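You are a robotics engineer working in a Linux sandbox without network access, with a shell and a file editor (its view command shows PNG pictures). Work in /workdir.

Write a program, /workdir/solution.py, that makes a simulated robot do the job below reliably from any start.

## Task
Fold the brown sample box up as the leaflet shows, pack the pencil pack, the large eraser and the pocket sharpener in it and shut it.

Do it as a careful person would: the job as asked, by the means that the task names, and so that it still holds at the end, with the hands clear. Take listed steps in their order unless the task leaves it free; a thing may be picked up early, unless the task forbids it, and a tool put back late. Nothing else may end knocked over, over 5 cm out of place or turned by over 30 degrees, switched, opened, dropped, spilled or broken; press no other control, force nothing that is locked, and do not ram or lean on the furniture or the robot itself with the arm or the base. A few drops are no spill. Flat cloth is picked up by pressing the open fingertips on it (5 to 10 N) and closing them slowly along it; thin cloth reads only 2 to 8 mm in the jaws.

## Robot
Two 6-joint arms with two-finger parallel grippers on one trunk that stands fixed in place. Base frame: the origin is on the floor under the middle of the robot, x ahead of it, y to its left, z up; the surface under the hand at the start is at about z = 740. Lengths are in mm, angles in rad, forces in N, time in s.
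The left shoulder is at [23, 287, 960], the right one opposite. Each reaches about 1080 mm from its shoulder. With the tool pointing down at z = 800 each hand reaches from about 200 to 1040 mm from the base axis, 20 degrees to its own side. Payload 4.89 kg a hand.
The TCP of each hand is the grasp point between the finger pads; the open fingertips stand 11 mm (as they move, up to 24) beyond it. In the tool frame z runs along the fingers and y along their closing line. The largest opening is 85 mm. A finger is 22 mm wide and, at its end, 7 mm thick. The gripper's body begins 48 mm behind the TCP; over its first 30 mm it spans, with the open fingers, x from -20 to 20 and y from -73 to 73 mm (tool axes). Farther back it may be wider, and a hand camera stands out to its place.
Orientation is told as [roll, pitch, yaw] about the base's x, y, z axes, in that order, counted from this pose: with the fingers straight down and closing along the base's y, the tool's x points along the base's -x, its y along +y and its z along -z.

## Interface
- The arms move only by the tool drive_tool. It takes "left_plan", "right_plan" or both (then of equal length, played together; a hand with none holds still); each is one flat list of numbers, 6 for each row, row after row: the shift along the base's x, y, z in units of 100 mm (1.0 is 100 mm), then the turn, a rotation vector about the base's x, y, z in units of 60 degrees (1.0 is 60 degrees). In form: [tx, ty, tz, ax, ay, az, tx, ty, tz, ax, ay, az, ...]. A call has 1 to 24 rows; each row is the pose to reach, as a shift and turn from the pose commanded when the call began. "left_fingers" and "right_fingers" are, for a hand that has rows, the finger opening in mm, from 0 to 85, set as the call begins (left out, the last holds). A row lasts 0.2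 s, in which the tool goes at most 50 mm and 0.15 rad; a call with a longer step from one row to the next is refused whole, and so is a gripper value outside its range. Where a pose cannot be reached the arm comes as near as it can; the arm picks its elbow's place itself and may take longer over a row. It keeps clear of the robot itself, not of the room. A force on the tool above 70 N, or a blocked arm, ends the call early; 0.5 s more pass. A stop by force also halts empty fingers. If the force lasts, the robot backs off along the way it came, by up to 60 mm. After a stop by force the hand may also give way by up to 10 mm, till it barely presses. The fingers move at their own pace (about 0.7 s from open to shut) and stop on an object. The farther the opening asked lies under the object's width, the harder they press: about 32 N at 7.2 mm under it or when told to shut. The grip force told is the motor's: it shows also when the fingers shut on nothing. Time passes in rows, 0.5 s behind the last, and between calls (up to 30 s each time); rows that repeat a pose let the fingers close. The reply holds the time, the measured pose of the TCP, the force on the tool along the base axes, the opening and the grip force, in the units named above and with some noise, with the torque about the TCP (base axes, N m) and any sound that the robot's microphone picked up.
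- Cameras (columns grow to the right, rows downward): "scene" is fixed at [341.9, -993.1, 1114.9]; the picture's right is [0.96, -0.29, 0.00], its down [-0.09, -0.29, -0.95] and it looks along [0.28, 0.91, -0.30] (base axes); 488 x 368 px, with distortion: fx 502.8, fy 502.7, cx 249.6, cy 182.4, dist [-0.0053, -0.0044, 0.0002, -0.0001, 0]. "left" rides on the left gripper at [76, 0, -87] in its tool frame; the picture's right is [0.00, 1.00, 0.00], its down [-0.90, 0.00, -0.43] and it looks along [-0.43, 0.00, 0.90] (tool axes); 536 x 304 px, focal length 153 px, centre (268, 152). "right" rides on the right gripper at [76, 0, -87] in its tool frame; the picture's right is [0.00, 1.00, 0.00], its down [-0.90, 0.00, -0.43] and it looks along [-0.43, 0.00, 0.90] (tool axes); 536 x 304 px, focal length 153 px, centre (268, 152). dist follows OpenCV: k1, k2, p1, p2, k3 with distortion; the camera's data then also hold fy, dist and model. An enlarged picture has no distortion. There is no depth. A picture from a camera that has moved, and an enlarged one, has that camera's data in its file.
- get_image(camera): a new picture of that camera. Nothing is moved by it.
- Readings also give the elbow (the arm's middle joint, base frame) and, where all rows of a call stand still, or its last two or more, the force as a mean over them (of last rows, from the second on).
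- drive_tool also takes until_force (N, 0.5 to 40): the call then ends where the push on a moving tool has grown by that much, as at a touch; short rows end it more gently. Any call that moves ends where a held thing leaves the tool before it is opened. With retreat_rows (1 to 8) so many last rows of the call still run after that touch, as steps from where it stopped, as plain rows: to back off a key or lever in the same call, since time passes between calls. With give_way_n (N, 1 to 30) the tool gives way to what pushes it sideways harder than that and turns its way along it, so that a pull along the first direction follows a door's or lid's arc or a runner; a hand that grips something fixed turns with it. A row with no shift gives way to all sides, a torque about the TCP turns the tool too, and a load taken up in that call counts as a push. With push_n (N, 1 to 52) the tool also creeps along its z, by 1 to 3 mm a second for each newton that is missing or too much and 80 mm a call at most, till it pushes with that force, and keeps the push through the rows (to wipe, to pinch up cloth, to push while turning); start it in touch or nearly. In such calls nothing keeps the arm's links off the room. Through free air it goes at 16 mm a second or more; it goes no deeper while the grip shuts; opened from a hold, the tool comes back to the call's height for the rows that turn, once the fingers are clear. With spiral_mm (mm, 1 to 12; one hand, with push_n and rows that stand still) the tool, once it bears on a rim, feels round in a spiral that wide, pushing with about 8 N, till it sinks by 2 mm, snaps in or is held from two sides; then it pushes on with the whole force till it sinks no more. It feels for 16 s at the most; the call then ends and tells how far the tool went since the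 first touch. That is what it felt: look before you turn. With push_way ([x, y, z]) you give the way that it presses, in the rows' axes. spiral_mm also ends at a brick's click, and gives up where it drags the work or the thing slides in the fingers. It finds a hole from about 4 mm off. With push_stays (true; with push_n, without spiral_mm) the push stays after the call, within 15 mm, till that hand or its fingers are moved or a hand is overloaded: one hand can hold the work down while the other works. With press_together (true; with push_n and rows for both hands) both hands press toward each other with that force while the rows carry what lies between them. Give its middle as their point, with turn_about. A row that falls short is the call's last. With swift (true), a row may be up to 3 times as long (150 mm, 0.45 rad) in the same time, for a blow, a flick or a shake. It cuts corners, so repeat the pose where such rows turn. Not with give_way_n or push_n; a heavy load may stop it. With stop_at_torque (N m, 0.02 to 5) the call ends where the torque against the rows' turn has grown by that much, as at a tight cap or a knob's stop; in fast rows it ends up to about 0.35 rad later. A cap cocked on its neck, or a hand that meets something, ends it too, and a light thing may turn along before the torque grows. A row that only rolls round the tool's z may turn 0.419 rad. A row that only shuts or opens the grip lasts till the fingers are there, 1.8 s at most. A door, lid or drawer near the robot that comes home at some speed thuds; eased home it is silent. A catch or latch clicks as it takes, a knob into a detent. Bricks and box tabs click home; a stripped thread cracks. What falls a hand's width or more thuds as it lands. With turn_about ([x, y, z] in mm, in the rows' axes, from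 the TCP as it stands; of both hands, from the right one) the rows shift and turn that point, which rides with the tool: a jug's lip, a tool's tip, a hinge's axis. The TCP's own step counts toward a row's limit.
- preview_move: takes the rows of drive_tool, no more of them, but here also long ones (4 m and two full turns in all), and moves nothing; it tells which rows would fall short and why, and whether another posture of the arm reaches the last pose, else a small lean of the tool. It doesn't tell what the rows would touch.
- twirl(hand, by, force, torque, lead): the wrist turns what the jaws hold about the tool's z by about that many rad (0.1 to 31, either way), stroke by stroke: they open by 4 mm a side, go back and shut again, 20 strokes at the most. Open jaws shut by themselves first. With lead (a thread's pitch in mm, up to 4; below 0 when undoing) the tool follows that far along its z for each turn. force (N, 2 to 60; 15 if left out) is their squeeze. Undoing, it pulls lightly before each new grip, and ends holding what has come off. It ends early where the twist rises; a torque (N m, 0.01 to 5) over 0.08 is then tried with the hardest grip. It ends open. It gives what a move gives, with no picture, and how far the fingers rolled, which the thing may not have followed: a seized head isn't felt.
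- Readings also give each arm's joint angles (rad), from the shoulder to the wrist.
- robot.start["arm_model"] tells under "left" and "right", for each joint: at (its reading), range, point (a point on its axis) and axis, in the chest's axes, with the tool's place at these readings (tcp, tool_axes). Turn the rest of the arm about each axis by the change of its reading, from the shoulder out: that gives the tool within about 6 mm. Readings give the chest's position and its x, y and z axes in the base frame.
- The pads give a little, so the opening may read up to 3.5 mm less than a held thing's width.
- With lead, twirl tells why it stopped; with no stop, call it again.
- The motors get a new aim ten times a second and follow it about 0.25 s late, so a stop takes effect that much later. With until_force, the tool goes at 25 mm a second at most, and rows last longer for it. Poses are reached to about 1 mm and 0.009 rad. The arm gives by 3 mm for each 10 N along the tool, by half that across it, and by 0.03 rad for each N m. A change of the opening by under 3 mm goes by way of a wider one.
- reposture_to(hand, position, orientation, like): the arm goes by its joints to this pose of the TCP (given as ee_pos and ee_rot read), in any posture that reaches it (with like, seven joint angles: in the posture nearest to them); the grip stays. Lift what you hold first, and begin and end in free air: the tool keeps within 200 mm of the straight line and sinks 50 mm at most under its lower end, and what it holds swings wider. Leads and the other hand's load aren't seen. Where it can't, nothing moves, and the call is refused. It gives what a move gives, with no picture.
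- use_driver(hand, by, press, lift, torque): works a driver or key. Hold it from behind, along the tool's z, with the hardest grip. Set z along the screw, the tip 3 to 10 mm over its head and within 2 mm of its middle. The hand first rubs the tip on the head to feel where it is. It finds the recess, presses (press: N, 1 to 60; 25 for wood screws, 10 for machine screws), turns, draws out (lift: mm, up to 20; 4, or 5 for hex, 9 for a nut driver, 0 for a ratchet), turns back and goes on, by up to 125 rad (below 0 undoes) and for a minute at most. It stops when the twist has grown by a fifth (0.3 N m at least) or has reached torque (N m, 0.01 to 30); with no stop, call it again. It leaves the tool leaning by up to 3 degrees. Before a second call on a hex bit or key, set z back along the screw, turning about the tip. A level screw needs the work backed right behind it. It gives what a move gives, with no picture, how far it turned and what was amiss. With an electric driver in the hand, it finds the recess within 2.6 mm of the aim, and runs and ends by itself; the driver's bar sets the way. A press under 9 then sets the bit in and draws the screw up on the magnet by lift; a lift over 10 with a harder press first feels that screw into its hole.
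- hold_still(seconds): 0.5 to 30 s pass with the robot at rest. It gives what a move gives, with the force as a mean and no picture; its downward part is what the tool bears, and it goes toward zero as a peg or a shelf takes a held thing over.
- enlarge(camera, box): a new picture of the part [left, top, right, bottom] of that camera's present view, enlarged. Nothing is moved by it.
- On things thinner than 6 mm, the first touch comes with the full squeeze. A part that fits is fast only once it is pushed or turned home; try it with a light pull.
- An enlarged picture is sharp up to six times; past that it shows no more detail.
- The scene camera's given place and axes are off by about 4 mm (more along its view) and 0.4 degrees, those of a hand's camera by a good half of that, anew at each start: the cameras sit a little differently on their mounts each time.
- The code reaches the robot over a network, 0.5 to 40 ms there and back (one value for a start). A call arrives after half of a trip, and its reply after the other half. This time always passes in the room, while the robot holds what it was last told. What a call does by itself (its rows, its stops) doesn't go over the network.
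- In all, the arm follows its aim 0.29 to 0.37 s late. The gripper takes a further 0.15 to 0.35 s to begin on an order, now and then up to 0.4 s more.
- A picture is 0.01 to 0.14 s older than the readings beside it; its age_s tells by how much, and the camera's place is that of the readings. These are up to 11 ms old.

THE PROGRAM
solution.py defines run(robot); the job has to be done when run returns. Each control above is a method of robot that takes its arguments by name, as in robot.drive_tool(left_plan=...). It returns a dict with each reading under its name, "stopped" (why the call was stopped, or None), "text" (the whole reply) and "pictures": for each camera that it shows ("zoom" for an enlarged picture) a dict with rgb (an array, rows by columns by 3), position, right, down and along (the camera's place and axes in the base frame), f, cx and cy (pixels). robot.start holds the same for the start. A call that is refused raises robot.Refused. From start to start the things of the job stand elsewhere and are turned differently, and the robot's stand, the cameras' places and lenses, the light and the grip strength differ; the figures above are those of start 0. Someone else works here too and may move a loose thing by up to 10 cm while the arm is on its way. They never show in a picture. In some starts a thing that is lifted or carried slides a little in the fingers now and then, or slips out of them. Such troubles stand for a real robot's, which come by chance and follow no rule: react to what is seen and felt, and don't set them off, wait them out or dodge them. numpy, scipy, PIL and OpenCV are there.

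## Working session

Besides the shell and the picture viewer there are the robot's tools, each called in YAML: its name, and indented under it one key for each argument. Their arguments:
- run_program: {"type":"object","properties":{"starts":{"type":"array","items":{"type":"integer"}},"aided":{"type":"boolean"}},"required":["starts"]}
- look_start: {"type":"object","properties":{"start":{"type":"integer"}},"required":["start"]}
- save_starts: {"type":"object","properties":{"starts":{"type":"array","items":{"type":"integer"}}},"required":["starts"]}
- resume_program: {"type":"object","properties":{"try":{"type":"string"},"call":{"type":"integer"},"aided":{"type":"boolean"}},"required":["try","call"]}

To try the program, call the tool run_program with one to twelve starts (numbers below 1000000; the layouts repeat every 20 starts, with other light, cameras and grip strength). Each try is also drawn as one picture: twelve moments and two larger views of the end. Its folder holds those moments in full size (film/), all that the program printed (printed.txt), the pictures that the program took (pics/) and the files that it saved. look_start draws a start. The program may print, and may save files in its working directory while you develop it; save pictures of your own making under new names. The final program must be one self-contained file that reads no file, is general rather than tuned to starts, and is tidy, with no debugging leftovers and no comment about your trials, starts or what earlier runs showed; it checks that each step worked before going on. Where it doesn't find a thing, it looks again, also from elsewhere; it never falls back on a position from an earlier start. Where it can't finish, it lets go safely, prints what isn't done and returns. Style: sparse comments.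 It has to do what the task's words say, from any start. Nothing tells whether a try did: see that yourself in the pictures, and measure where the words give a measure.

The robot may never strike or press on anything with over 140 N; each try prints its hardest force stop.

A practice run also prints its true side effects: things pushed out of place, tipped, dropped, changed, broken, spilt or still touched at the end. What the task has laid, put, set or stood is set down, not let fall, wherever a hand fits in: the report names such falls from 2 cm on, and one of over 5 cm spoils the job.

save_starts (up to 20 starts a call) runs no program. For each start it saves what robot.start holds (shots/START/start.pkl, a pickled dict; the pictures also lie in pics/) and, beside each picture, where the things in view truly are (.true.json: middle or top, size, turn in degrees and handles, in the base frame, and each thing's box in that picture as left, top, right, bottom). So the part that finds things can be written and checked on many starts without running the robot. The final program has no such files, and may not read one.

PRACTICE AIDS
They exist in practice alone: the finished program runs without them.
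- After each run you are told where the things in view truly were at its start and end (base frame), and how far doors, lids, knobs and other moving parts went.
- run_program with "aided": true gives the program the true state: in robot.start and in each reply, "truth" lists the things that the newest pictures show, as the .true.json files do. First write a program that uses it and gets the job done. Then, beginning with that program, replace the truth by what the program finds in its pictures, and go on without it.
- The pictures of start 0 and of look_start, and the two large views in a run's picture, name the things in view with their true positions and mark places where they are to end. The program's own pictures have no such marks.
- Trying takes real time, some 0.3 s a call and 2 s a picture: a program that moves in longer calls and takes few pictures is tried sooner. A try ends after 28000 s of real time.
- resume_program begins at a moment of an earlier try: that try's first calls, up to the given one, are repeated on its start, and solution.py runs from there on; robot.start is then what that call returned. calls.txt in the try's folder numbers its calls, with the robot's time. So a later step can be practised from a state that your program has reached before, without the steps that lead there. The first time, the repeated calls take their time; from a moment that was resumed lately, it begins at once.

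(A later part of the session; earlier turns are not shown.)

```bash
cd /workdir; cat dev/m2.py; cat dev/m5.py
```

```text
# ---------------------------------------------------------------- seeing the things

THINGS = {'pencil pack': ('red', (195, 47, 17)),
          'eraser': ('green', (68, 31, 17)),
          'sharpener': ('blue', (48, 32, 18))}


class Block:
    """One of the things as a cuboid: its place, its size as it lies and its underside's height."""

    def __init__(self, x, y, yaw, size, base=0.0):
        self.frame, self.size, self.base = Frame(x, y, yaw), size, base

    def corners(self, margin=0.0):
        length, width, height = self.size
        return self.frame.to_base([(sx * (length / 2 + margin), sy * (width / 2 + margin), self.base + z)
                                   for sx in (-1, 1) for sy in (-1, 1) for z in (0, height)])

    def distance(self, other):
        return np.linalg.norm(self.frame.origin - other.frame.origin)


def colour_masks(view):
    lit, warmth, redness = view.light > 45, view.warmth, view.redness
    return {'red': lit & (redness > 0.3) & (redness > 0.5 * warmth + 0.12),
            'green': lit & (redness < np.minimum(-0.04, 1.1 * warmth - 0.08)),
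            'blue': lit & (warmth < -0.04) & (redness > 0.9 * warmth + 0.09)}


def likeness(view, masks, colour, blob, around):
    """For each pixel, how much it looks like part of the blob's thing, and whether like table or card."""
    light = view.light / np.median(view.light[around])
    brown = view.warmth > 0.56
    table = (np.abs(view.warmth) < 0.15) & (np.abs(view.redness) < 0.08) & (light < 1.5)
    # Print, glare and white parts have no colour: they count where they lie in or on the blob.
    hull = cv2.fillConvexPoly(np.zeros(view.shape, np.uint8), cv2.convexHull(blob), 1) > 0
    parts = cv2.connectedComponents((hull | ~(brown | table | (light < 0.4))).astype(np.uint8))[1]
    score = np.where((parts == np.median(parts[hull])) & ~brown, 0.6, np.where(light < 0.4, -0.3, -1.0))
    for name, mask in masks.items():
        score[mask] = 1.0 if name == colour else -1.0
    return score * view.clear, table | brown


def fit_block(view, score, middle, size, base):
    """Moves a block of this size from a pixel to where it covers the most score. Returns both."""
    def cover(values):
        return score[view.paint([Block(*values, size, base).corners()])].sum()

    x, y, _ = view.on_plane([middle], base + 0.75 * size[2])[0]
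    values = max((vec(x, y, yaw) + rot_z(yaw) @ vec(along, 0, 0)
                  for yaw in range(0, 180, 15) for along in (-11, 0, 11)), key=cover)
    best = cover(values)
    for step in (8, 4, 2, 1, 0.5):
        for _ in range(12):
            moves = np.vstack([rot_z(values[2]).T, -rot_z(values[2]).T]) * step
            trial = max(values + moves, key=cover)
            if cover(trial) <= best:
                break
            values, best = trial, cover(trial)
    return best, Block(*values, size, base)


def find_block(view, name, near, within, bases_at):
    """The best match for the named thing, however it lies, within a distance of a place, or None."""
    colour, (length, width, height) = THINGS[name]
    sizes = {(length, width, height): 1.0, (length, height, width): 0.9}
    if length < 70:
        sizes[width, height, length] = 0.8
    masks = colour_masks(view)
    blobs = cv2.morphologyEx((masks[colour] & view.clear).astype(np.uint8), cv2.MORPH_CLOSE, np.ones((5, 5)))
    best = 0.45, None
    for blob in cv2.findContours(blobs, cv2.RETR_EXTERNAL, cv2.CHAIN_APPROX_NONE)[0]:
        pixels, bases = blob[:, 0], [0.0]
        for _ in range(2):
            (x, y), sides, _ = cv2.minAreaRect(view.on_plane(pixels, bases[0] + height)[:, :2].astype(np.float32))
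            bases = bases_at(x, y)
        away = np.hypot(x - near[0], y - near[1])
        cut_off = pixels.min() < 1 or (pixels + 2 > view.shape[::-1]).any()
        if (len(pixels) < 8 or away > within or (cut_off and away > 150)
                or not 0.06 * length * width < sides[0] * sides[1] < 3 * length * width):
            continue
        middle = view.project(vec(x, y, TABLE + bases[0] + height))[0]
        score, ground = likeness(view, masks, colour, blob, view.paint([Block(x, y, 0, (150, 150, 50)).corners()]))
        cover, block = max((fit_block(view, score, middle, size, base) for size in sizes for base in bases),
                           key=lambda fit: fit[0] * sizes[fit[1].size] * (1 if fit[1].base == bases[0] else 0.97))
        shown = (view.paint([block.corners()]) & view.clear).sum()
        whole = cv2.contourArea(cv2.convexHull(view.project(block.corners())[0].astype(np.float32)))
        ring = view.paint([block.corners(14)]) & ~view.paint([block.corners(4)]) & view.clear
        if shown > max(0.5 * whole, 25) and ring.any():
            quality = cover / shown - 2 * masks[colour][ring].mean() - max(0.5 - ground[ring].mean(), 0) - away / 5000
            if quality > best[0]:
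                best = quality, block
    return best[1]

    # ------------------------------------------------------------ packing

    def floor_at(self, x, y):
        """Height of the box's floor, its open lid or the table."""
        along, across, _ = self.box.from_base((x, y, TABLE))
        if abs(along) > SIDE_X or not -WALL_Y < across < FLAP_Y:
            return 0.0
        return CARD + max(across - WALL_Y, 0) * np.tan(np.radians(self.folds.get('back', 0)))

    def neighbours(self, name):
        return [thing for key, thing in self.things.items() if thing and key != name]

    def find(self, view, name, near, within):
        def bases_at(x, y):
            return [self.floor_at(x, y)] + [
                thing.base + thing.size[2] for thing in self.neighbours(name)
                if (np.abs(thing.frame.from_base((x, y, TABLE))) < vec(*thing.size) / 2 + 25).all()]
        return find_block(view, name, near, within, bases_at)

    def obstacles(self, name):
        """Points along the edges of the card and of the other things' tops."""
        outlines = [slab[len(slab) // 2:] for slab in slabs_of(self.card())]
        outlines += [thing.corners()[[1, 3, 7, 5]] for thing in self.neighbours(name)]
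        return np.vstack([np.linspace(a, b, 25) for outline in outlines for a, b in zip(outline, np.roll(outline, 1, 0))])

    def spot(self, hand, name, near):
        """The thing as this hand's camera sees it close to where it should be, or None."""
        view = self.picture(hand, near.corners(35))
        return self.find(view, name, near.frame.origin, 0.5 * near.size[0] + 90)

    def search(self, hand, name):
        """Looks for the thing in the present view, then from the lookouts, then with the other cameras."""
        for camera, spot in ((hand, None), (hand, 0), (hand, 1), (other(hand), 0), ('scene', None), (hand, 2)):
            if spot is not None:
                self.park(other(camera))
                self.to_lookout(camera, spot)
            block = self.find(self.picture(camera), name, self.box.origin, 850)
            if camera == other(hand):
                self.park(camera)
            if block:
                return block
        raise Stuck(f'the {name} is not found')

    def room(self, name, frame, base, span):
        """How far open fingers round a thing this wide stay from all else."""
        x, y, z = (frame.from_base(self.obstacles(name)) - (base + 2) * UP).T
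        wide = span / 2 + 7 + np.interp(z, (5, 9, 35, 45, 58, 75), (7, 12, 13, 27, 39, 45))
        return np.maximum(np.abs(x) - np.interp(z, (35, 75), (11, 18)), np.abs(y) - wide)[z > 2].min(initial=99)

    def choose_grip(self, hand, name, block):
        """The frame, with x along the jaws' faces, and the width of the grip that has the most room."""
        length, width, _ = block.size
        usual, options = -20 * OWN_SIDE[hand], []
        grips = [(0, width, 0)] + [(0, width, side * min(length / 2 - 14, 20)) for side in (-1, 1)]
        for quarter, span, along in grips + [(90, length, 0)] * (length < 70):
            frame = Frame(*block.frame.to_base((along, 0, 0))[:2], usual + wrap(block.frame.yaw + quarter - usual, 180))
            room = min(self.room(name, frame, block.base, span), 5)
            options.append((room - 0.05 * abs(along) - 0.02 * quarter, frame, span))
        return max(options, key=lambda option: option[0])[1:]

    def drag(self, hand, name, block, frame):
        """With the fingertips on its top, draws the thing toward more room; one that stands tall tips over."""
        arms, on_top = self.arms, Frame(block.frame.x, block.frame.y, frame.yaw)
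        shifts = [block.frame.axes @ vec(x, y, 0) for x, y in ((0, 28), (0, -28), (28, 0), (-28, 0))]

        def room_after(shift):
            return self.room(name, Frame(*(block.frame.origin + shift)[:2], block.frame.yaw), block.base, block.size[1])

        arms.go(hand, on_top.tip((0, 0, 100)), fingers=0, wait=3)
        arms.go(hand, on_top.tip((0, 0, block.base + 8)), step=5, until_force=4)
        if arms.reading['stopped']:
            arms.shift(hand, max(shifts[:2 if block.size[2] > 40 else 4], key=room_after), step=3, push_n=5)
        arms.lift(hand, 150)

    def grasp(self, hand, block, frame, width):
        """Goes down round the thing, grips it and lifts it a little. Returns the height it was gripped at."""
        arms, low = self.arms, block.base + 2.5 + tip_reach(width) - 24
        arms.go(hand, frame.tip((0, 0, low)), step=5, until_force=6)
        reached = frame.tip_of(arms.pose(hand))[2]
        if reached > low + block.size[2] + 8:
            return None
        if reached > low + 3:
            low = reached + 3.5
            arms.go(hand, frame.tip((0, 0, low)))
        arms.go(hand, fingers=0, wait=5)
        arms.go(hand, frame.tip((0, 0, low + 14)), step=5, wait=1)
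        if arms.opening(hand) < 8:
            return None
        self.carried[hand] = arms.opening(hand)
        if abs(arms.opening(hand) - width + 1.5) < 5:
            return low
        self.set_down(hand, frame, low)
        return None

    def pick(self, hand, name):
        """Returns the thing as it lay, the grip's frame and its height."""
        arms, block, misses = self.arms, self.things[name], 0
        for attempt in range(8):
            block = block or self.search(hand, name)
            frame, width = self.choose_grip(hand, name, block)
            arms.lift(hand, 150)
            arms.arrive(hand, frame.tip((0, 0, 190)), frame.tip((0, 0, 135)), fingers=85, wait=1)
            block = self.spot(hand, name, block)
            if not block:
                continue
            frame, width = self.choose_grip(hand, name, block)
            if block.size[2] > 40 or misses == 2:
                self.drag(hand, name, block, frame)
                misses = 0
                continue
            arms.arrive(hand, frame.tip((0, 0, 125)), fingers=width + 14)
            arms.go(hand, frame.tip((0, 0, min(block.base + 70, 100))), step=15, wait=1, until_force=6)
            again = self.spot(hand, name, block)
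            if again.distance(block) > 6 if again else attempt < 2:
                block = again or block
                continue
            height = self.grasp(hand, block, frame, width)
            if height is not None:
                return block, frame, height
            misses += 1
            arms.go(hand, frame.tip((0, 0, 135)), step=15)
        raise Stuck(f'the {name} cannot be gripped')

    def set_down(self, hand, frame, height, slack=np.inf):
        """Lowers the carried thing till it touches, and lets it go unless that is too high up."""
        arms = self.arms
        arms.go(hand, frame.tip((0, 0, height - 4)), step=4, until_force=7)
        if frame.tip_of(arms.pose(hand))[2] > height + slack:
            return False
        arms.go(hand, fingers=min(self.carried.pop(hand) + 10, 85), wait=4)
        arms.shift(hand, 40 * UP, step=10)
        return True

    def low_way(self, name, size, stations, hang):
        """Poses through these frames that keep a carried thing of this size just over what lies below."""
        obstacles, way = self.obstacles(name), []
        for start, end in zip(stations, stations[1:]):
            count = int(np.linalg.norm(end.origin - start.origin) / 18 + abs(end.yaw - start.yaw) / 20) + 2
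            for place in np.linspace((start.x, start.y, start.yaw), (end.x, end.y, end.yaw), count):
                frame = Frame(*place)
                x, y, z = np.abs(frame.from_base(obstacles)).T
                gap = np.maximum(x - size[0] / 2 - 12, y - size[1] / 2 - 20).clip(0)
                under = max((z - 1.5 * gap).max(), self.floor_at(frame.x, frame.y) + 8, 18)
                way.append(frame.tip((0, 0, hang + under + 15)))
        return way

    def carry(self, hand, name, goal):
        """Takes the thing to its place in the box. Returns where it should now be and whether it was set down."""
        arms = self.arms
        block, grip, height = self.pick(hand, name)
        offset, turned = grip.from_base(block.frame.origin) * (1, 0, 0), block.frame.yaw - grip.yaw
        usual, hang = -60 if hand == LEFT else 20, height - block.base
        yaw = usual + wrap(self.box.yaw + goal[2] - turned - usual, 180)
        target = Frame(*(self.box.to_base((*goal[:2], 0)) - rot_z(yaw) @ offset)[:2], yaw)
        between_ears = [Frame(*self.box.to_base((0, y, 0))[:2], yaw) for y in (150, 50)
                        if hand == LEFT and self.box.from_base(grip.origin)[1] > y + 50]
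        size = np.abs(grip.from_base(block.corners())).max(0) * 2
        way = self.low_way(name, size, [grip, *between_ears, target], hang)

        for poses in (way[:1], way[1:]):
            arrived = arms.go(hand, *poses, step=25, wait=1)
            if not arrived:
                arms.rest(1)
            if arms.opening(hand) < self.carried[hand] - 6:
                del self.carried[hand]
                return None, False
        if arrived and self.set_down(hand, target, hang + CARD, slack=18):
            return Block(*target.to_base(offset)[:2], yaw + turned, block.size, CARD), True
        # It met a wall: back to where it lay, for a fresh look and a fresh grip.
        arms.lift(hand, 140)
        arms.go(hand, grip.tip((0, 0, 116)), step=20)
        self.set_down(hand, grip, height)
        return block, False

    def inside(self, block):
        """Whether it lies on the floor, out of the way of the lid's wings and flap."""
        corners = self.box.from_base(block.corners())
        return np.abs(corners[:, 0]).max() < 106 and -66 < corners[:, 1].min() and corners[:, 1].max() < 76

    def pack(self, name, hand, goal):
        arms = self.arms
        self.park(other(hand))
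        for attempt in range(8):
            expected, set_down = self.carry(hand, name, goal)
            arms.lift(hand, 160)
            arms.go(hand, fingers=85, wait=2)
            block = expected and self.spot(hand, name, expected)
            self.look(hand)
            self.things[name] = block = block or self.search(hand, name)
            if self.inside(block) and (set_down or attempt > 3):
                return
        raise Stuck(f'the {name} is not in its place')

    # ------------------------------------------------------------ shutting

    def tucker(self, y, z):
        return self.box.tip((0, y, z), CAMERA_OUT[RIGHT], (-HALF_FINGER, 0))

    def swing_lid(self):
        """The left hand brings the lid over while the right one holds the tray, then tucks the flap in."""
        arms, tucker = self.arms, self.tucker

        def pusher(y, z, lean):
            return self.box.tip((0, y, z), rot_x(-lean) @ CAMERA_OUT[LEFT], (-HALF_FINGER, 0))

        def under_end(back):
            cos, sin = cos_sin(20)
            return pusher(*(lid_point(back, 0, LID + CARD / 2) - 18 * vec(sin, cos)), 20)

        arms.together({hand: [arms.aim[hand]] for hand in HANDS}, fingers=0, wait=3)
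        self.pin(RIGHT, (0, -77.5, 51), 60, 18, slack=4)
        way = [(90, 10, 90, 20), (90, 20, 80, 20), (90, 32, 70, 15), (90, 45, 60, 10), (90, 55, 50, 5), (90, 65, 42, 0)]
        if self.folds['back'] < 30:
            place, axes = under_end(self.folds['back'])
            behind = place + self.box.axes @ vec(0, 20, 0)
            arms.arrive(LEFT, (behind + self.box.axes @ vec(0, 30, 110), axes), (behind, axes))
            arms.go(LEFT, *map(under_end, np.linspace(self.folds['back'], 70, 6)), step=12)
            way = [(80, 0, 120, 20), (88, 2, 100, 20)] + way
        else:
            arms.arrive(LEFT, pusher(230, 200, 20), pusher(200, 140, 20))
        self.folds.update(back=50, lid=48)
        for back, lid, along, lean in way:
            if not arms.go(LEFT, pusher(*lid_point(back, lid, along), lean), step=8) or arms.load(LEFT) > 25:
                raise Stuck('the lid catches on the box')

        place, axes = arms.aim[RIGHT]
        del arms.holding[RIGHT]
        arms.go(RIGHT, (place + 10 * UP, axes), self.box.tip((0, -125, 65), rot_x(60)), tucker(-125, 80), tucker(-102, 82))
        arms.go(RIGHT, *[tucker(y, z) for y, z in ((-92, 72), (-85, 65), (-77, 60), (-70, 56.5))], step=4)
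        for lid, gap in ((69, 0), (73, -1), (76, -2), (79, -2)):
            arms.go(LEFT, pusher(*lid_point(90, lid, 42, gap), 0), step=4)
        arms.go(RIGHT, tucker(-80, 58), tucker(-110, 75), step=5)
        arms.go(LEFT, *[pusher(*lid_point(90, lid, 42, -1.5), 0) for lid in (83, 87)], step=3)

    def shut(self):
        arms = self.arms
        if self.folds.get('lid', 0) < 70:
            self.swing_lid()
        else:
            arms.arrive(RIGHT, self.tucker(-63, 130))
        arms.go(RIGHT, self.tucker(-63, 80))
        arms.go(RIGHT, self.tucker(-63, 44), step=4, until_force=12)
        arms.press(RIGHT, -UP, 30, most=3)
        arms.lift(LEFT, 130)
        arms.rest(4)
        self.unpin(RIGHT)
        self.park(LEFT)
        self.to_lookout(RIGHT)
        self.folds.update(back=89, lid=91, flap=88)
        self.box = fit_box([self.picture(RIGHT, self.card())], self.box, self.folds)[0]
        self.to_lookout(LEFT)
        if not self.shows(self.picture(LEFT), 'lid', 88, range(46, 92, 3)):
            if self.folds['lid'] < 70:
                self.folds.update(back=52, lid=50, flap=62)
            raise Stuck('the lid does not stay shut')

    def let_go(self):
        for hand in list(self.carried):
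            place, axes = self.arms.aim[hand]
            self.set_down(hand, Frame(*place[:2], np.degrees(np.arctan2(-axes[0, 1], axes[1, 1]))), 0)
        for hand in sorted(HANDS, key=lambda hand: hand in self.arms.holding):
            self.unpin(hand)
            self.arms.lift(hand, 200)

    def persist(self, step):
        for tries_left in (2, 1, 0):
            try:
                return step()
            except Stuck:
                if not tries_left or not self.things:
                    raise
            self.let_go()
            for hand in HANDS:
                self.park(hand)
            self.look(RIGHT)


def run(robot):
    job = Job(robot)
    steps = [('finding the box', job.find_box),
             ('folding the sides', job.fold_sides),
             ('folding the ears', job.fold_ears),
             ('folding and locking the front wall', job.fold_front),
             ('folding the back wall', job.fold_back),
             ("folding the lid's wings and flap", job.fold_lid),
             ('packing the pencil pack', lambda: job.pack('pencil pack', RIGHT, (0, 42, 0))),
             ('packing the eraser', lambda: job.pack('eraser', LEFT, (-52, -22, 90))),
             ('packing the sharpener', lambda: job.pack('sharpener', LEFT, (14, -22, 90))),
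             ('shutting the lid', job.shut)]
    for number, (_, step) in enumerate(steps):
        try:
            job.persist(step)
        except (Stuck, robot.Refused) as trouble:
            print(f'Stopped: {trouble}. Not done:', '; '.join(name for name, _ in steps[number:]))
            break
    job.let_go()
```

```bash
cd /workdir; cat dev/m0.py dev/m1.py dev/m3.py
```

```text
"""Folds the sample box as its leaflet shows, packs three things in it and shuts it."""
import cv2
import numpy as np
from scipy.optimize import least_squares
from scipy.spatial.transform import Rotation

TABLE = 740.0
CARD = 2.8
LEFT, RIGHT = 'left', 'right'
HANDS = (LEFT, RIGHT)
UP = np.array([0.0, 0.0, 1.0])
LEVEL = np.eye(3)
TOOL_DOWN = np.diag([-1.0, 1.0, -1.0])


class Stuck(Exception):
    pass


# ---------------------------------------------------------------- geometry

def vec(*parts):
    return np.array(parts, float)


def cos_sin(degrees):
    return np.cos(np.radians(degrees)), np.sin(np.radians(degrees))


def turn(axis, degrees=None):
    """Rotation about a unit axis, or by a rotation vector if no angle is given."""
    scale = 1.0 if degrees is None else np.radians(degrees)
    return Rotation.from_rotvec(np.asarray(axis, float) * scale).as_matrix()


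def rot_x(degrees):
    return turn((1, 0, 0), degrees)


def rot_y(degrees):
    return turn((0, 1, 0), degrees)


def rot_z(degrees):
    return turn((0, 0, 1), degrees)


def rotation_vector(matrix):
    return Rotation.from_matrix(matrix).as_rotvec()


def wrap(degrees, period=360):
    return (degrees + period / 2) % period - period / 2


def tip_reach(opening):
    """How far the fingertips stand beyond the TCP."""
    return np.sqrt(57.5 ** 2 - max(opening / 2 - 5.5, 0) ** 2) - 33.3


class Frame:
    """A place on the table. The box's has x along its length and y toward the lid."""

    def __init__(self, x, y, yaw):
        self.x, self.y, self.yaw = x, y, yaw
        self.origin = vec(x, y, TABLE)
        self.axes = rot_z(yaw)

    def to_base(self, points):
        return self.origin + np.asarray(points, float) @ self.axes.T

    def from_base(self, points):
        return (np.asarray(points, float) - self.origin) @ self.axes

    def tip(self, point, tilt=LEVEL, corner=(0, 0)):
        """Tool pose that puts the shut fingers' tip, or a corner of it, at the point."""
        tool = self.axes @ tilt @ TOOL_DOWN
        return self.to_base(point) - tool @ vec(*corner, 24), tool

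    def tip_of(self, pose, corner=(0, 0)):
        return self.from_base(pose[0] + pose[1] @ vec(*corner, 24))


# ---------------------------------------------------------------- the card

SIDE_X, SIDE_Y = 114.0, 78.3
WALL_Y, WALL, RIM, INNER = 81.6, 48.0, 6.9, 44.5
LID, LID_X, FLAP = 153.0, 109.5, 39.1
LID_Y = WALL_Y + WALL
FLAP_Y = LID_Y + LID
INNER_Y = -(WALL_Y + WALL + RIM)


def strip(y0, x0, y1, x1=None):
    x1 = x0 if x1 is None else x1
    return [(-x0, y0), (x0, y0), (x1, y1), (-x1, y1)]


def card_panels():
    """name: (parent, a point on the crease, the way out from it, convex outline when flat)"""
    panels = {
        'floor': (None, (0, 0), (0, 1), strip(-WALL_Y, SIDE_X, WALL_Y)),
        'front': ('floor', (0, -WALL_Y), (0, -1), strip(-WALL_Y, 115, -LID_Y)),
        'rim': ('front', (0, -LID_Y), (0, -1), strip(-LID_Y, 110.5, INNER_Y)),
        'inner': ('rim', (0, INNER_Y), (0, -1), strip(INNER_Y, 110.5, -181, 107.7)),
        'back': ('floor', (0, WALL_Y), (0, 1), strip(WALL_Y, 113.5, LID_Y)),
        'lid': ('back', (0, LID_Y), (0, 1), strip(LID_Y, LID_X, FLAP_Y)),
        'flap': ('lid', (0, FLAP_Y), (0, 1), strip(FLAP_Y, 104.5, FLAP_Y + FLAP, 92.5))}
    for sx in (-1, 1):
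        side = [(SIDE_X, -SIDE_Y), (161.4, -SIDE_Y), (161.4, SIDE_Y), (SIDE_X, SIDE_Y)]
        wing = [(LID_X, 136), (118, 137.3), (125, 142), (132.5, 150), (140.5, 163),
                (148.7, 179.5), (148.7, 260), (LID_X, 275)]
        tab = [(45, -181), (80, -181), (78, -184), (47, -184)]
        parts = [(('side', sx), 'floor', (SIDE_X, 0), (1, 0), side),
                 (('wing', sx), 'lid', (LID_X, 0), (1, 0), wing),
                 (('tab', sx), 'inner', (0, -181), (0, -1), tab)]
        for sy, cut, end in ((-1, 117.5, 136.7), (1, 113.5, 133)):
            ear = [(116.8, SIDE_Y), (159.3, SIDE_Y), (159.3, cut), (149.4, end), (116.8, end)]
            parts.append((('ear', sx, sy), ('side', sx), (0, sy * SIDE_Y), (0, sy),
                          [(x, sy * y) for x, y in ear]))
        for name, parent, crease, out, outline in parts:
            panels[name] = (parent, (sx * crease[0], crease[1]), (sx * out[0], out[1]),
                            [(sx * x, y) for x, y in outline])
    return panels


PANELS = card_panels()
SLABS = [np.array([(x, y, z) for z in (0, CARD) for x, y in panel[3]]) for panel in PANELS.values()]
SLAB_STARTS = np.cumsum([0] + [len(slab) for slab in SLABS])


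def card_corners(folds):
    """All panels' corners in the box's frame. With folds['tipped'] the box lies on its back wall."""
    placed, corners = {None: (LEVEL, np.zeros(3))}, []
    for (name, (parent, crease, out, _)), slab in zip(PANELS.items(), SLABS):
        axes, shift = placed[parent]
        angle = folds.get(name, 0)
        if parent is None and folds.get('tipped'):
            angle, crease, out = folds.get('back', 0), (0, WALL_Y), (0, -1)
        if angle:
            fold, pivot = turn((out[1], -out[0], 0), angle), vec(*crease, CARD / 2)
            axes, shift = axes @ fold, shift + axes @ (pivot - fold @ pivot)
        placed[name] = axes, shift
        corners.append(slab @ axes.T + shift)
    return np.vstack(corners)


def slabs_of(corners):
    return np.split(corners, SLAB_STARTS[1:-1])


# ---------------------------------------------------------------- seeing the box

MOUNT_SPREAD = vec(2.0, 2.0, 3.0, 0.004, 0.004, 0.004)


class View:
    """A picture with its camera. `mount` corrects the camera's told place and axes.

    Colours are taken relative to the table's `tint`, which drops the light's colour cast."""

    def __init__(self, picture, camera, mount=np.zeros(6), tint=None):
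        self.camera, self.mount = camera, mount
        self.told_place = np.array(picture['position'], float)
        self.told_axes = np.array([picture[k] for k in ('right', 'down', 'along')], float).T
        self.focus, self.centre = picture['f'], vec(picture['cx'], picture['cy'])
        rgb = cv2.GaussianBlur(np.asarray(picture['rgb'], np.float32), (0, 0), 0.7)
        red, green, blue = np.moveaxis(rgb + 4, 2, 0)
        self.shape, self.light, self.brown = red.shape, rgb.sum(2), red - blue
        colour = np.log(np.dstack([red / blue, red / green]))
        if tint is None:
            grey = (self.light > 150) & (np.abs(colour).max(2) < 0.3)
            tint = np.percentile(colour[grey], 20, axis=0) if grey.sum() > 500 else np.zeros(2)
        self.tint = tint
        self.warmth, self.redness = np.moveaxis(colour - tint, 2, 0)
        self.card = ((self.warmth > 0.52) & (self.light > 60) & (self.redness > 0.15)
                     & (self.redness < 0.5 * self.warmth + 0.06))
        self.clear = np.ones(self.shape, bool)

    def place(self):
        return self.told_place + self.told_axes @ self.mount[:3]

    def project(self, points, mount=None):
        """Pixels and depths of points in the base frame."""
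        mount = self.mount if mount is None else mount
        local = ((points - self.told_place) @ self.told_axes - mount[:3]) @ turn(mount[3:])
        depth = np.maximum(local[..., 2:], 5.0)
        return self.centre - 0.5 + self.focus * local[..., :2] / depth, local[..., 2]

    def on_plane(self, pixels, height):
        rays = np.c_[(np.asarray(pixels, float) + 0.5 - self.centre) / self.focus, np.ones(len(pixels))]
        rays = rays @ (self.told_axes @ turn(self.mount[3:])).T
        return self.place() + rays * ((TABLE + height - self.place()[2]) / np.minimum(rays[:, 2:], -1e-3))

    def paint(self, solids):
        mask = np.zeros(self.shape, np.uint8)
        for solid in solids:
            pixels, depth = self.project(solid)
            if depth.max() > 5:
                hull = cv2.convexHull(np.round(np.clip(pixels, -3e4, 3e4) * 16).astype(np.int32))
                cv2.fillConvexPoly(mask, hull, 1, shift=4)
        return mask > 0

    def hide(self, solids):
        self.clear &= ~self.paint(solids)

    def sample(self, image, pixels):
        grid = pixels.astype(np.float32)
        return cv2.remap(image.astype(np.float32), grid[..., 0], grid[..., 1], cv2.INTER_LINEAR)


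def hand_solids(pose, opening, own):
    """Convex pieces that cover a gripper and, unless it carries the camera, its wrist."""
    gap = opening / 2
    if own:
        parts = [[(min(26, tip_reach(opening) + 3), 13, side * (gap - 1), side * (gap + 10)),
                  (0, 14, side * (gap - 1), side * (gap + 16)), (-22, 20, side * (gap - 8), side * (gap + 26)),
                  (-50, 24, 0, side * 75), (-70, 40, 0, side * 75)] for side in (-1, 1)]
    else:
        parts = [[(z, x, -y, y) for z, x, y in (
            (29, 17, gap + 14), (-10, 19, gap + 20), (-50, 28, 74), (-80, 48, 74),
            (-90, 105, 74), (-150, 105, 74), (-170, 70, 70), (-380, 130, 130))]]
    solids = []
    for levels in parts:
        rings = [[(sx * x, y, z) for sx in (-1, 1) for y in ys] for z, x, *ys in levels]
        solids += [pose[0] + np.array(a + b, float) @ pose[1].T for a, b in zip(rings, rings[1:])]
    return solids


def search_box(views, folds):
    """Rough place of the box, by matching its plan to the card seen anywhere on the table."""
    cell, radius = 5.0, 80
    xs, ys = np.arange(-100, 1350, cell), np.arange(-1050, 1050, cell)
    grid = np.stack([*np.meshgrid(xs, ys), np.full((len(ys), len(xs)), TABLE + CARD)], -1)
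    votes = np.zeros(grid.shape[:2], np.float32)
    for view in views:
        pixels, depth = view.project(grid)
        votes += view.sample((2.0 * view.card - 1) * view.clear, pixels) * (depth > 50)
    votes = np.clip(votes, -1, 1)
    corners, best = card_corners(folds), (-np.inf, None)
    for yaw in range(-90, 91, 3):
        plan = np.zeros((2 * radius + 1,) * 2, np.uint8)
        for slab in slabs_of((corners @ rot_z(yaw).T)[:, :2] / cell + radius):
            cv2.fillConvexPoly(plan, cv2.convexHull(np.round(slab).astype(np.int32)), 1)
        pattern = 2.0 * plan - cv2.dilate(plan, np.ones((11, 11)))
        score = cv2.matchTemplate(votes, pattern.astype(np.float32), cv2.TM_CCORR) / np.abs(pattern).sum()
        _, top, _, (i, j) = cv2.minMaxLoc(score)
        if top > best[0]:
            best = top, Frame(xs[i + radius], ys[j + radius], yaw)
    return best[1] if best[0] > 0.3 else None


def outline_points(view, corners):
    """Points on the card's expected silhouette: two corner numbers, a share, pixel and normal."""
    pixels, depth = view.project(corners)
    rows = []
    for start, end in zip(SLAB_STARTS, SLAB_STARTS[1:]):
        if depth[start:end].min() < 20:
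            continue
        hull = start + cv2.convexHull(pixels[start:end].astype(np.float32), returnPoints=False).ravel()
        for a, b in zip(hull, np.roll(hull, -1)):
            along = pixels[b] - pixels[a]
            length, count = np.linalg.norm(along), int(np.linalg.norm(corners[b] - corners[a]) / 5)
            if length > 5:
                rows += [(a, b, share, along[1] / length, -along[0] / length)
                         for share in (np.arange(count) + 1) / (count + 1)]
    rows = np.array(rows).reshape(-1, 5)
    a, b, share, normal = rows[:, 0].astype(int), rows[:, 1].astype(int), rows[:, 2:3], rows[:, 3:]
    at, _ = view.project(corners[a] * (1 - share) + corners[b] * share)
    if len(rows):
        probes = at[:, None] + normal[:, None] * vec(-4, 0, 2, 5)[:, None]
        keep = view.sample(view.paint(slabs_of(corners)), probes)[:, 2:].max(1) < 0.3
        keep &= view.sample(view.clear, probes).min(1) > 0.99
        return a[keep], b[keep], share[keep], at[keep], normal[keep]
    return a, b, share, at, normal


def edge_offsets(view, at, normal, reach):
    """How far along each normal the card really ends, in pixels; nan where no edge shows."""
    steps = np.arange(-reach - 3, reach + 3.1, 0.5)
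    probes = at[:, None] + normal[:, None] * steps[:, None]
    card, brown = view.sample(view.card, probes) > 0.5, view.sample(view.brown, probes)
    clear = view.sample(view.clear, probes) > 0.99
    offsets = np.full(len(at), np.nan)
    for n in range(len(at)):
        ends = [k for k in np.flatnonzero(card[n, :-1] & ~card[n, 1:])
                if 6 <= k < len(steps) - 7 and card[n, k - 3:k].all()
                and not card[n, k + 1:k + 5].any() and clear[n, k + 6]]
        if ends:
            k = min(ends, key=lambda k: abs(steps[k]))
            fall = np.maximum(-np.diff(brown[n, k - 5:k + 6]), 0) ** 2
            offsets[n] = fall @ (steps[k - 5:k + 5] + 0.25) / max(fall.sum(), 1e-6)
    return offsets


def fit_box(views, frame, folds, loose=(), calibrate=()):
    """Fits the box's place, the loose folds and the named cameras' mounts to the card's edges.

    Returns the place, the folds and the share of the expected outline that was found."""
    spread = np.r_[30, 30, 10, [6.0] * len(loose), np.tile(MOUNT_SPREAD, len(calibrate))]
    guess = np.r_[frame.x, frame.y, frame.yaw, [folds[name] for name in loose], np.zeros(6 * len(calibrate))]

    def unpack(values):
        mounts = dict(zip(calibrate, values[3 + len(loose):].reshape(-1, 6)))
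        return Frame(*values[:3]), {**folds, **dict(zip(loose, values[3:]))}, mounts

    def misses(values, edges, scale):
        place, angles, mounts = unpack(values)
        corners, errors = place.to_base(card_corners(angles)), []
        for view, a, b, share, found, normal in edges:
            at, _ = view.project(corners[a] * (1 - share) + corners[b] * share, mounts.get(view.camera))
            errors.append(((at - found) * normal).sum(1))
        errors = np.concatenate(errors) / scale
        return np.r_[np.sign(errors) * np.sqrt(np.log1p(errors ** 2)), (values - guess) / spread]

    values = guess
    for reach, scale in ((16, 4.0), (8, 1.5), (4, 0.8)):
        place, angles, mounts = unpack(values)
        corners, edges, expected = place.to_base(card_corners(angles)), [], 0
        for view in views:
            view.mount = mounts.get(view.camera, view.mount)
            a, b, share, at, normal = outline_points(view, corners)
            if len(a):
                offsets = edge_offsets(view, at, normal, reach)
                seen = np.isfinite(offsets)
                found = at + normal * offsets[:, None]
                edges.append((view, a[seen], b[seen], share[seen], found[seen], normal[seen]))
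                expected += len(a)
        count = sum(len(edge[1]) for edge in edges)
        if count < 25:
            return frame, folds, 0.0
        values = least_squares(misses, values, args=(edges, scale), x_scale=spread, max_nfev=25).x
    place, angles, mounts = unpack(values)
    for view in views:
        view.mount = mounts.get(view.camera, view.mount)
    return place, angles, (np.abs(misses(values, edges, scale)[:count]) < 1.4).sum() / expected


def fold_seen(view, frame, folds, name, angles):
    """Those of the angles that agree with the silhouette about as well as the best one."""
    wrong = []
    for angle in angles:
        shape = view.paint(slabs_of(frame.to_base(card_corners({**folds, name: angle}))))
        wrong.append(((shape != view.card) & view.clear).sum())
    wrong = np.array(wrong) - min(wrong)
    return [angle for angle, count in zip(angles, wrong) if count <= max(0.1 * wrong.max(), 30)]


# ---------------------------------------------------------------- moving the arms

def other(hand):
    return LEFT if hand == RIGHT else RIGHT


class Arms:
    """Drives the hands through poses (position, axes) given in the base frame."""

    def __init__(self, robot):
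        self.robot, self.reading, self.clicks = robot, robot.start, 0
        self.aim = {hand: self.pose(hand) for hand in HANDS}
        self.holding = {}

    def pose(self, hand):
        turned = Rotation.from_euler('xyz', self.reading[hand + '_ee_rot']).as_matrix()
        return vec(*self.reading[hand + '_ee_pos']), turned @ TOOL_DOWN

    def force(self, hand):
        return vec(*self.reading[hand + '_force'])

    def load(self, hand):
        return np.linalg.norm(self.force(hand))

    def opening(self, hand):
        return self.reading[hand + '_grip_width']

    def take(self, reading):
        self.reading = reading
        self.clicks += reading['text'].count('click')

    def rest(self, seconds):
        self.take(self.robot.hold_still(seconds=seconds))

    def rows(self, hand, poses, step):
        (place, axes), rows = self.aim[hand], []
        for to_place, to_axes in poses:
            twist = rotation_vector(to_axes @ axes.T)
            count = max(1, int(np.ceil(max(np.linalg.norm(to_place - place) / step, np.linalg.norm(twist) / 0.14))))
            rows += [(place + (to_place - place) * k / count, turn(twist * k / count) @ axes)
                     for k in range(1, count + 1)]
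            place, axes = to_place, to_axes
        return rows

    def together(self, ways, fingers=None, step=40, wait=0, **options):
        """Plays each hand's poses at `step` mm a row. Returns False if the move was stopped."""
        plans = {hand: self.rows(hand, poses, step) for hand, poses in ways.items()}
        count = max(map(len, plans.values())) + wait
        plans = {hand: rows + rows[-1:] * (count - len(rows)) for hand, rows in plans.items()}
        for first in range(0, count, 24):
            order = dict(options)
            for hand, rows in plans.items():
                place, axes = self.aim[hand]
                order[hand + '_plan'] = [float(value) for p, a in rows[first:first + 24] for value in
                                         (*(p - place) / 100, *rotation_vector(a @ axes.T) / (np.pi / 3))]
                if fingers is not None and first == 0:
                    order[hand + '_fingers'] = float(fingers)
            self.take(self.robot.drive_tool(**order))
            for hand, rows in plans.items():
                self.aim[hand] = self.aim_after(hand, rows[first:first + 24], options.get('push_way'))
            if self.reading['stopped']:
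                # A stop makes both hands give way, also one that holds the box down.
                for hand in set(self.holding) - set(ways):
                    self.aim[hand] = self.aim_after(hand, [self.aim[hand]], None)
                    self.press(hand, -UP, self.holding[hand])
                return False
        return True

    def aim_after(self, hand, rows, push_way):
        """The pose that the robot holds as commanded; the next call's rows count from it."""
        (place, axes), (at, at_axes) = rows[-1], self.pose(hand)
        unloaded = at - 0.15 * self.force(hand)
        twist = rotation_vector(at_axes @ axes.T)
        free = self.load(hand) < 2
        if self.reading['stopped'] or (free and (np.linalg.norm(at - place) > 5 or np.linalg.norm(twist) > 0.04)):
            return unloaded, (axes if np.linalg.norm(twist) < 0.04 else at_axes)
        if push_way is not None:
            return place + vec(*push_way) * ((unloaded - place) @ push_way), axes
        if free and at[2] > TABLE + 45:
            return place + 0.3 * (at - place), turn(0.3 * twist) @ axes
        return place, axes

    def go(self, hand, *poses, **options):
        return self.together({hand: poses or [self.aim[hand]]}, **options)

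    def shift(self, hand, by, **options):
        place, axes = self.aim[hand]
        return self.go(hand, (place + by, axes), **options)

    def arrive(self, hand, *poses, **options):
        """A move through free air that has to end at its last pose."""
        place, axes = poses[-1]
        for _ in range(3):
            if not self.go(hand, *poses, **options):
                raise Stuck(f'the {hand} hand met something on its way')
            at, at_axes = self.pose(hand)
            if np.linalg.norm(at - place) < 4 and np.linalg.norm(rotation_vector(at_axes @ axes.T)) < 0.04:
                return
            if self.load(hand) < 2:
                self.aim[hand] = at, at_axes
            poses = poses[-1:]
        raise Stuck(f'the {hand} hand cannot reach its place')

    def press(self, hand, way, newtons, stiffness=3.3, most=5.0, tries=9, until=lambda: False, aside=lambda: 0):
        """Steps along the way till the hand pushes with that force."""
        for attempt in range(tries):
            force = self.force(hand)
            push = -force @ way
            if until() or (attempt and abs(push - newtons) < 0.12 * newtons + 0.5):
                return True
            relief = (force + push * way) * 0.15 if way[2] < -0.9 and push > 4 else aside()
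            self.shift(hand, way * np.clip((newtons - push) / stiffness, -most, most) + relief, wait=1)
        return until()

    def hold(self, hand, newtons, most=5.0):
        self.holding[hand] = newtons
        self.press(hand, -UP, newtons, most=most)

    def rise(self, hand, height):
        """Poses that go gently off whatever the hand touches, till the TCP is that high over the table."""
        place, axes = self.aim[hand]
        now, top = self.pose(hand)[0][2], TABLE + height
        off = min(now + 12, top)
        return [(vec(*place[:2], z), axes) for z in ((place[2] + off) / 2, off, top) if now < top - 15]

    def lift(self, hand, height):
        self.holding.pop(hand, None)
        way = self.rise(hand, height)
        if way:
            self.go(hand, *way)
```

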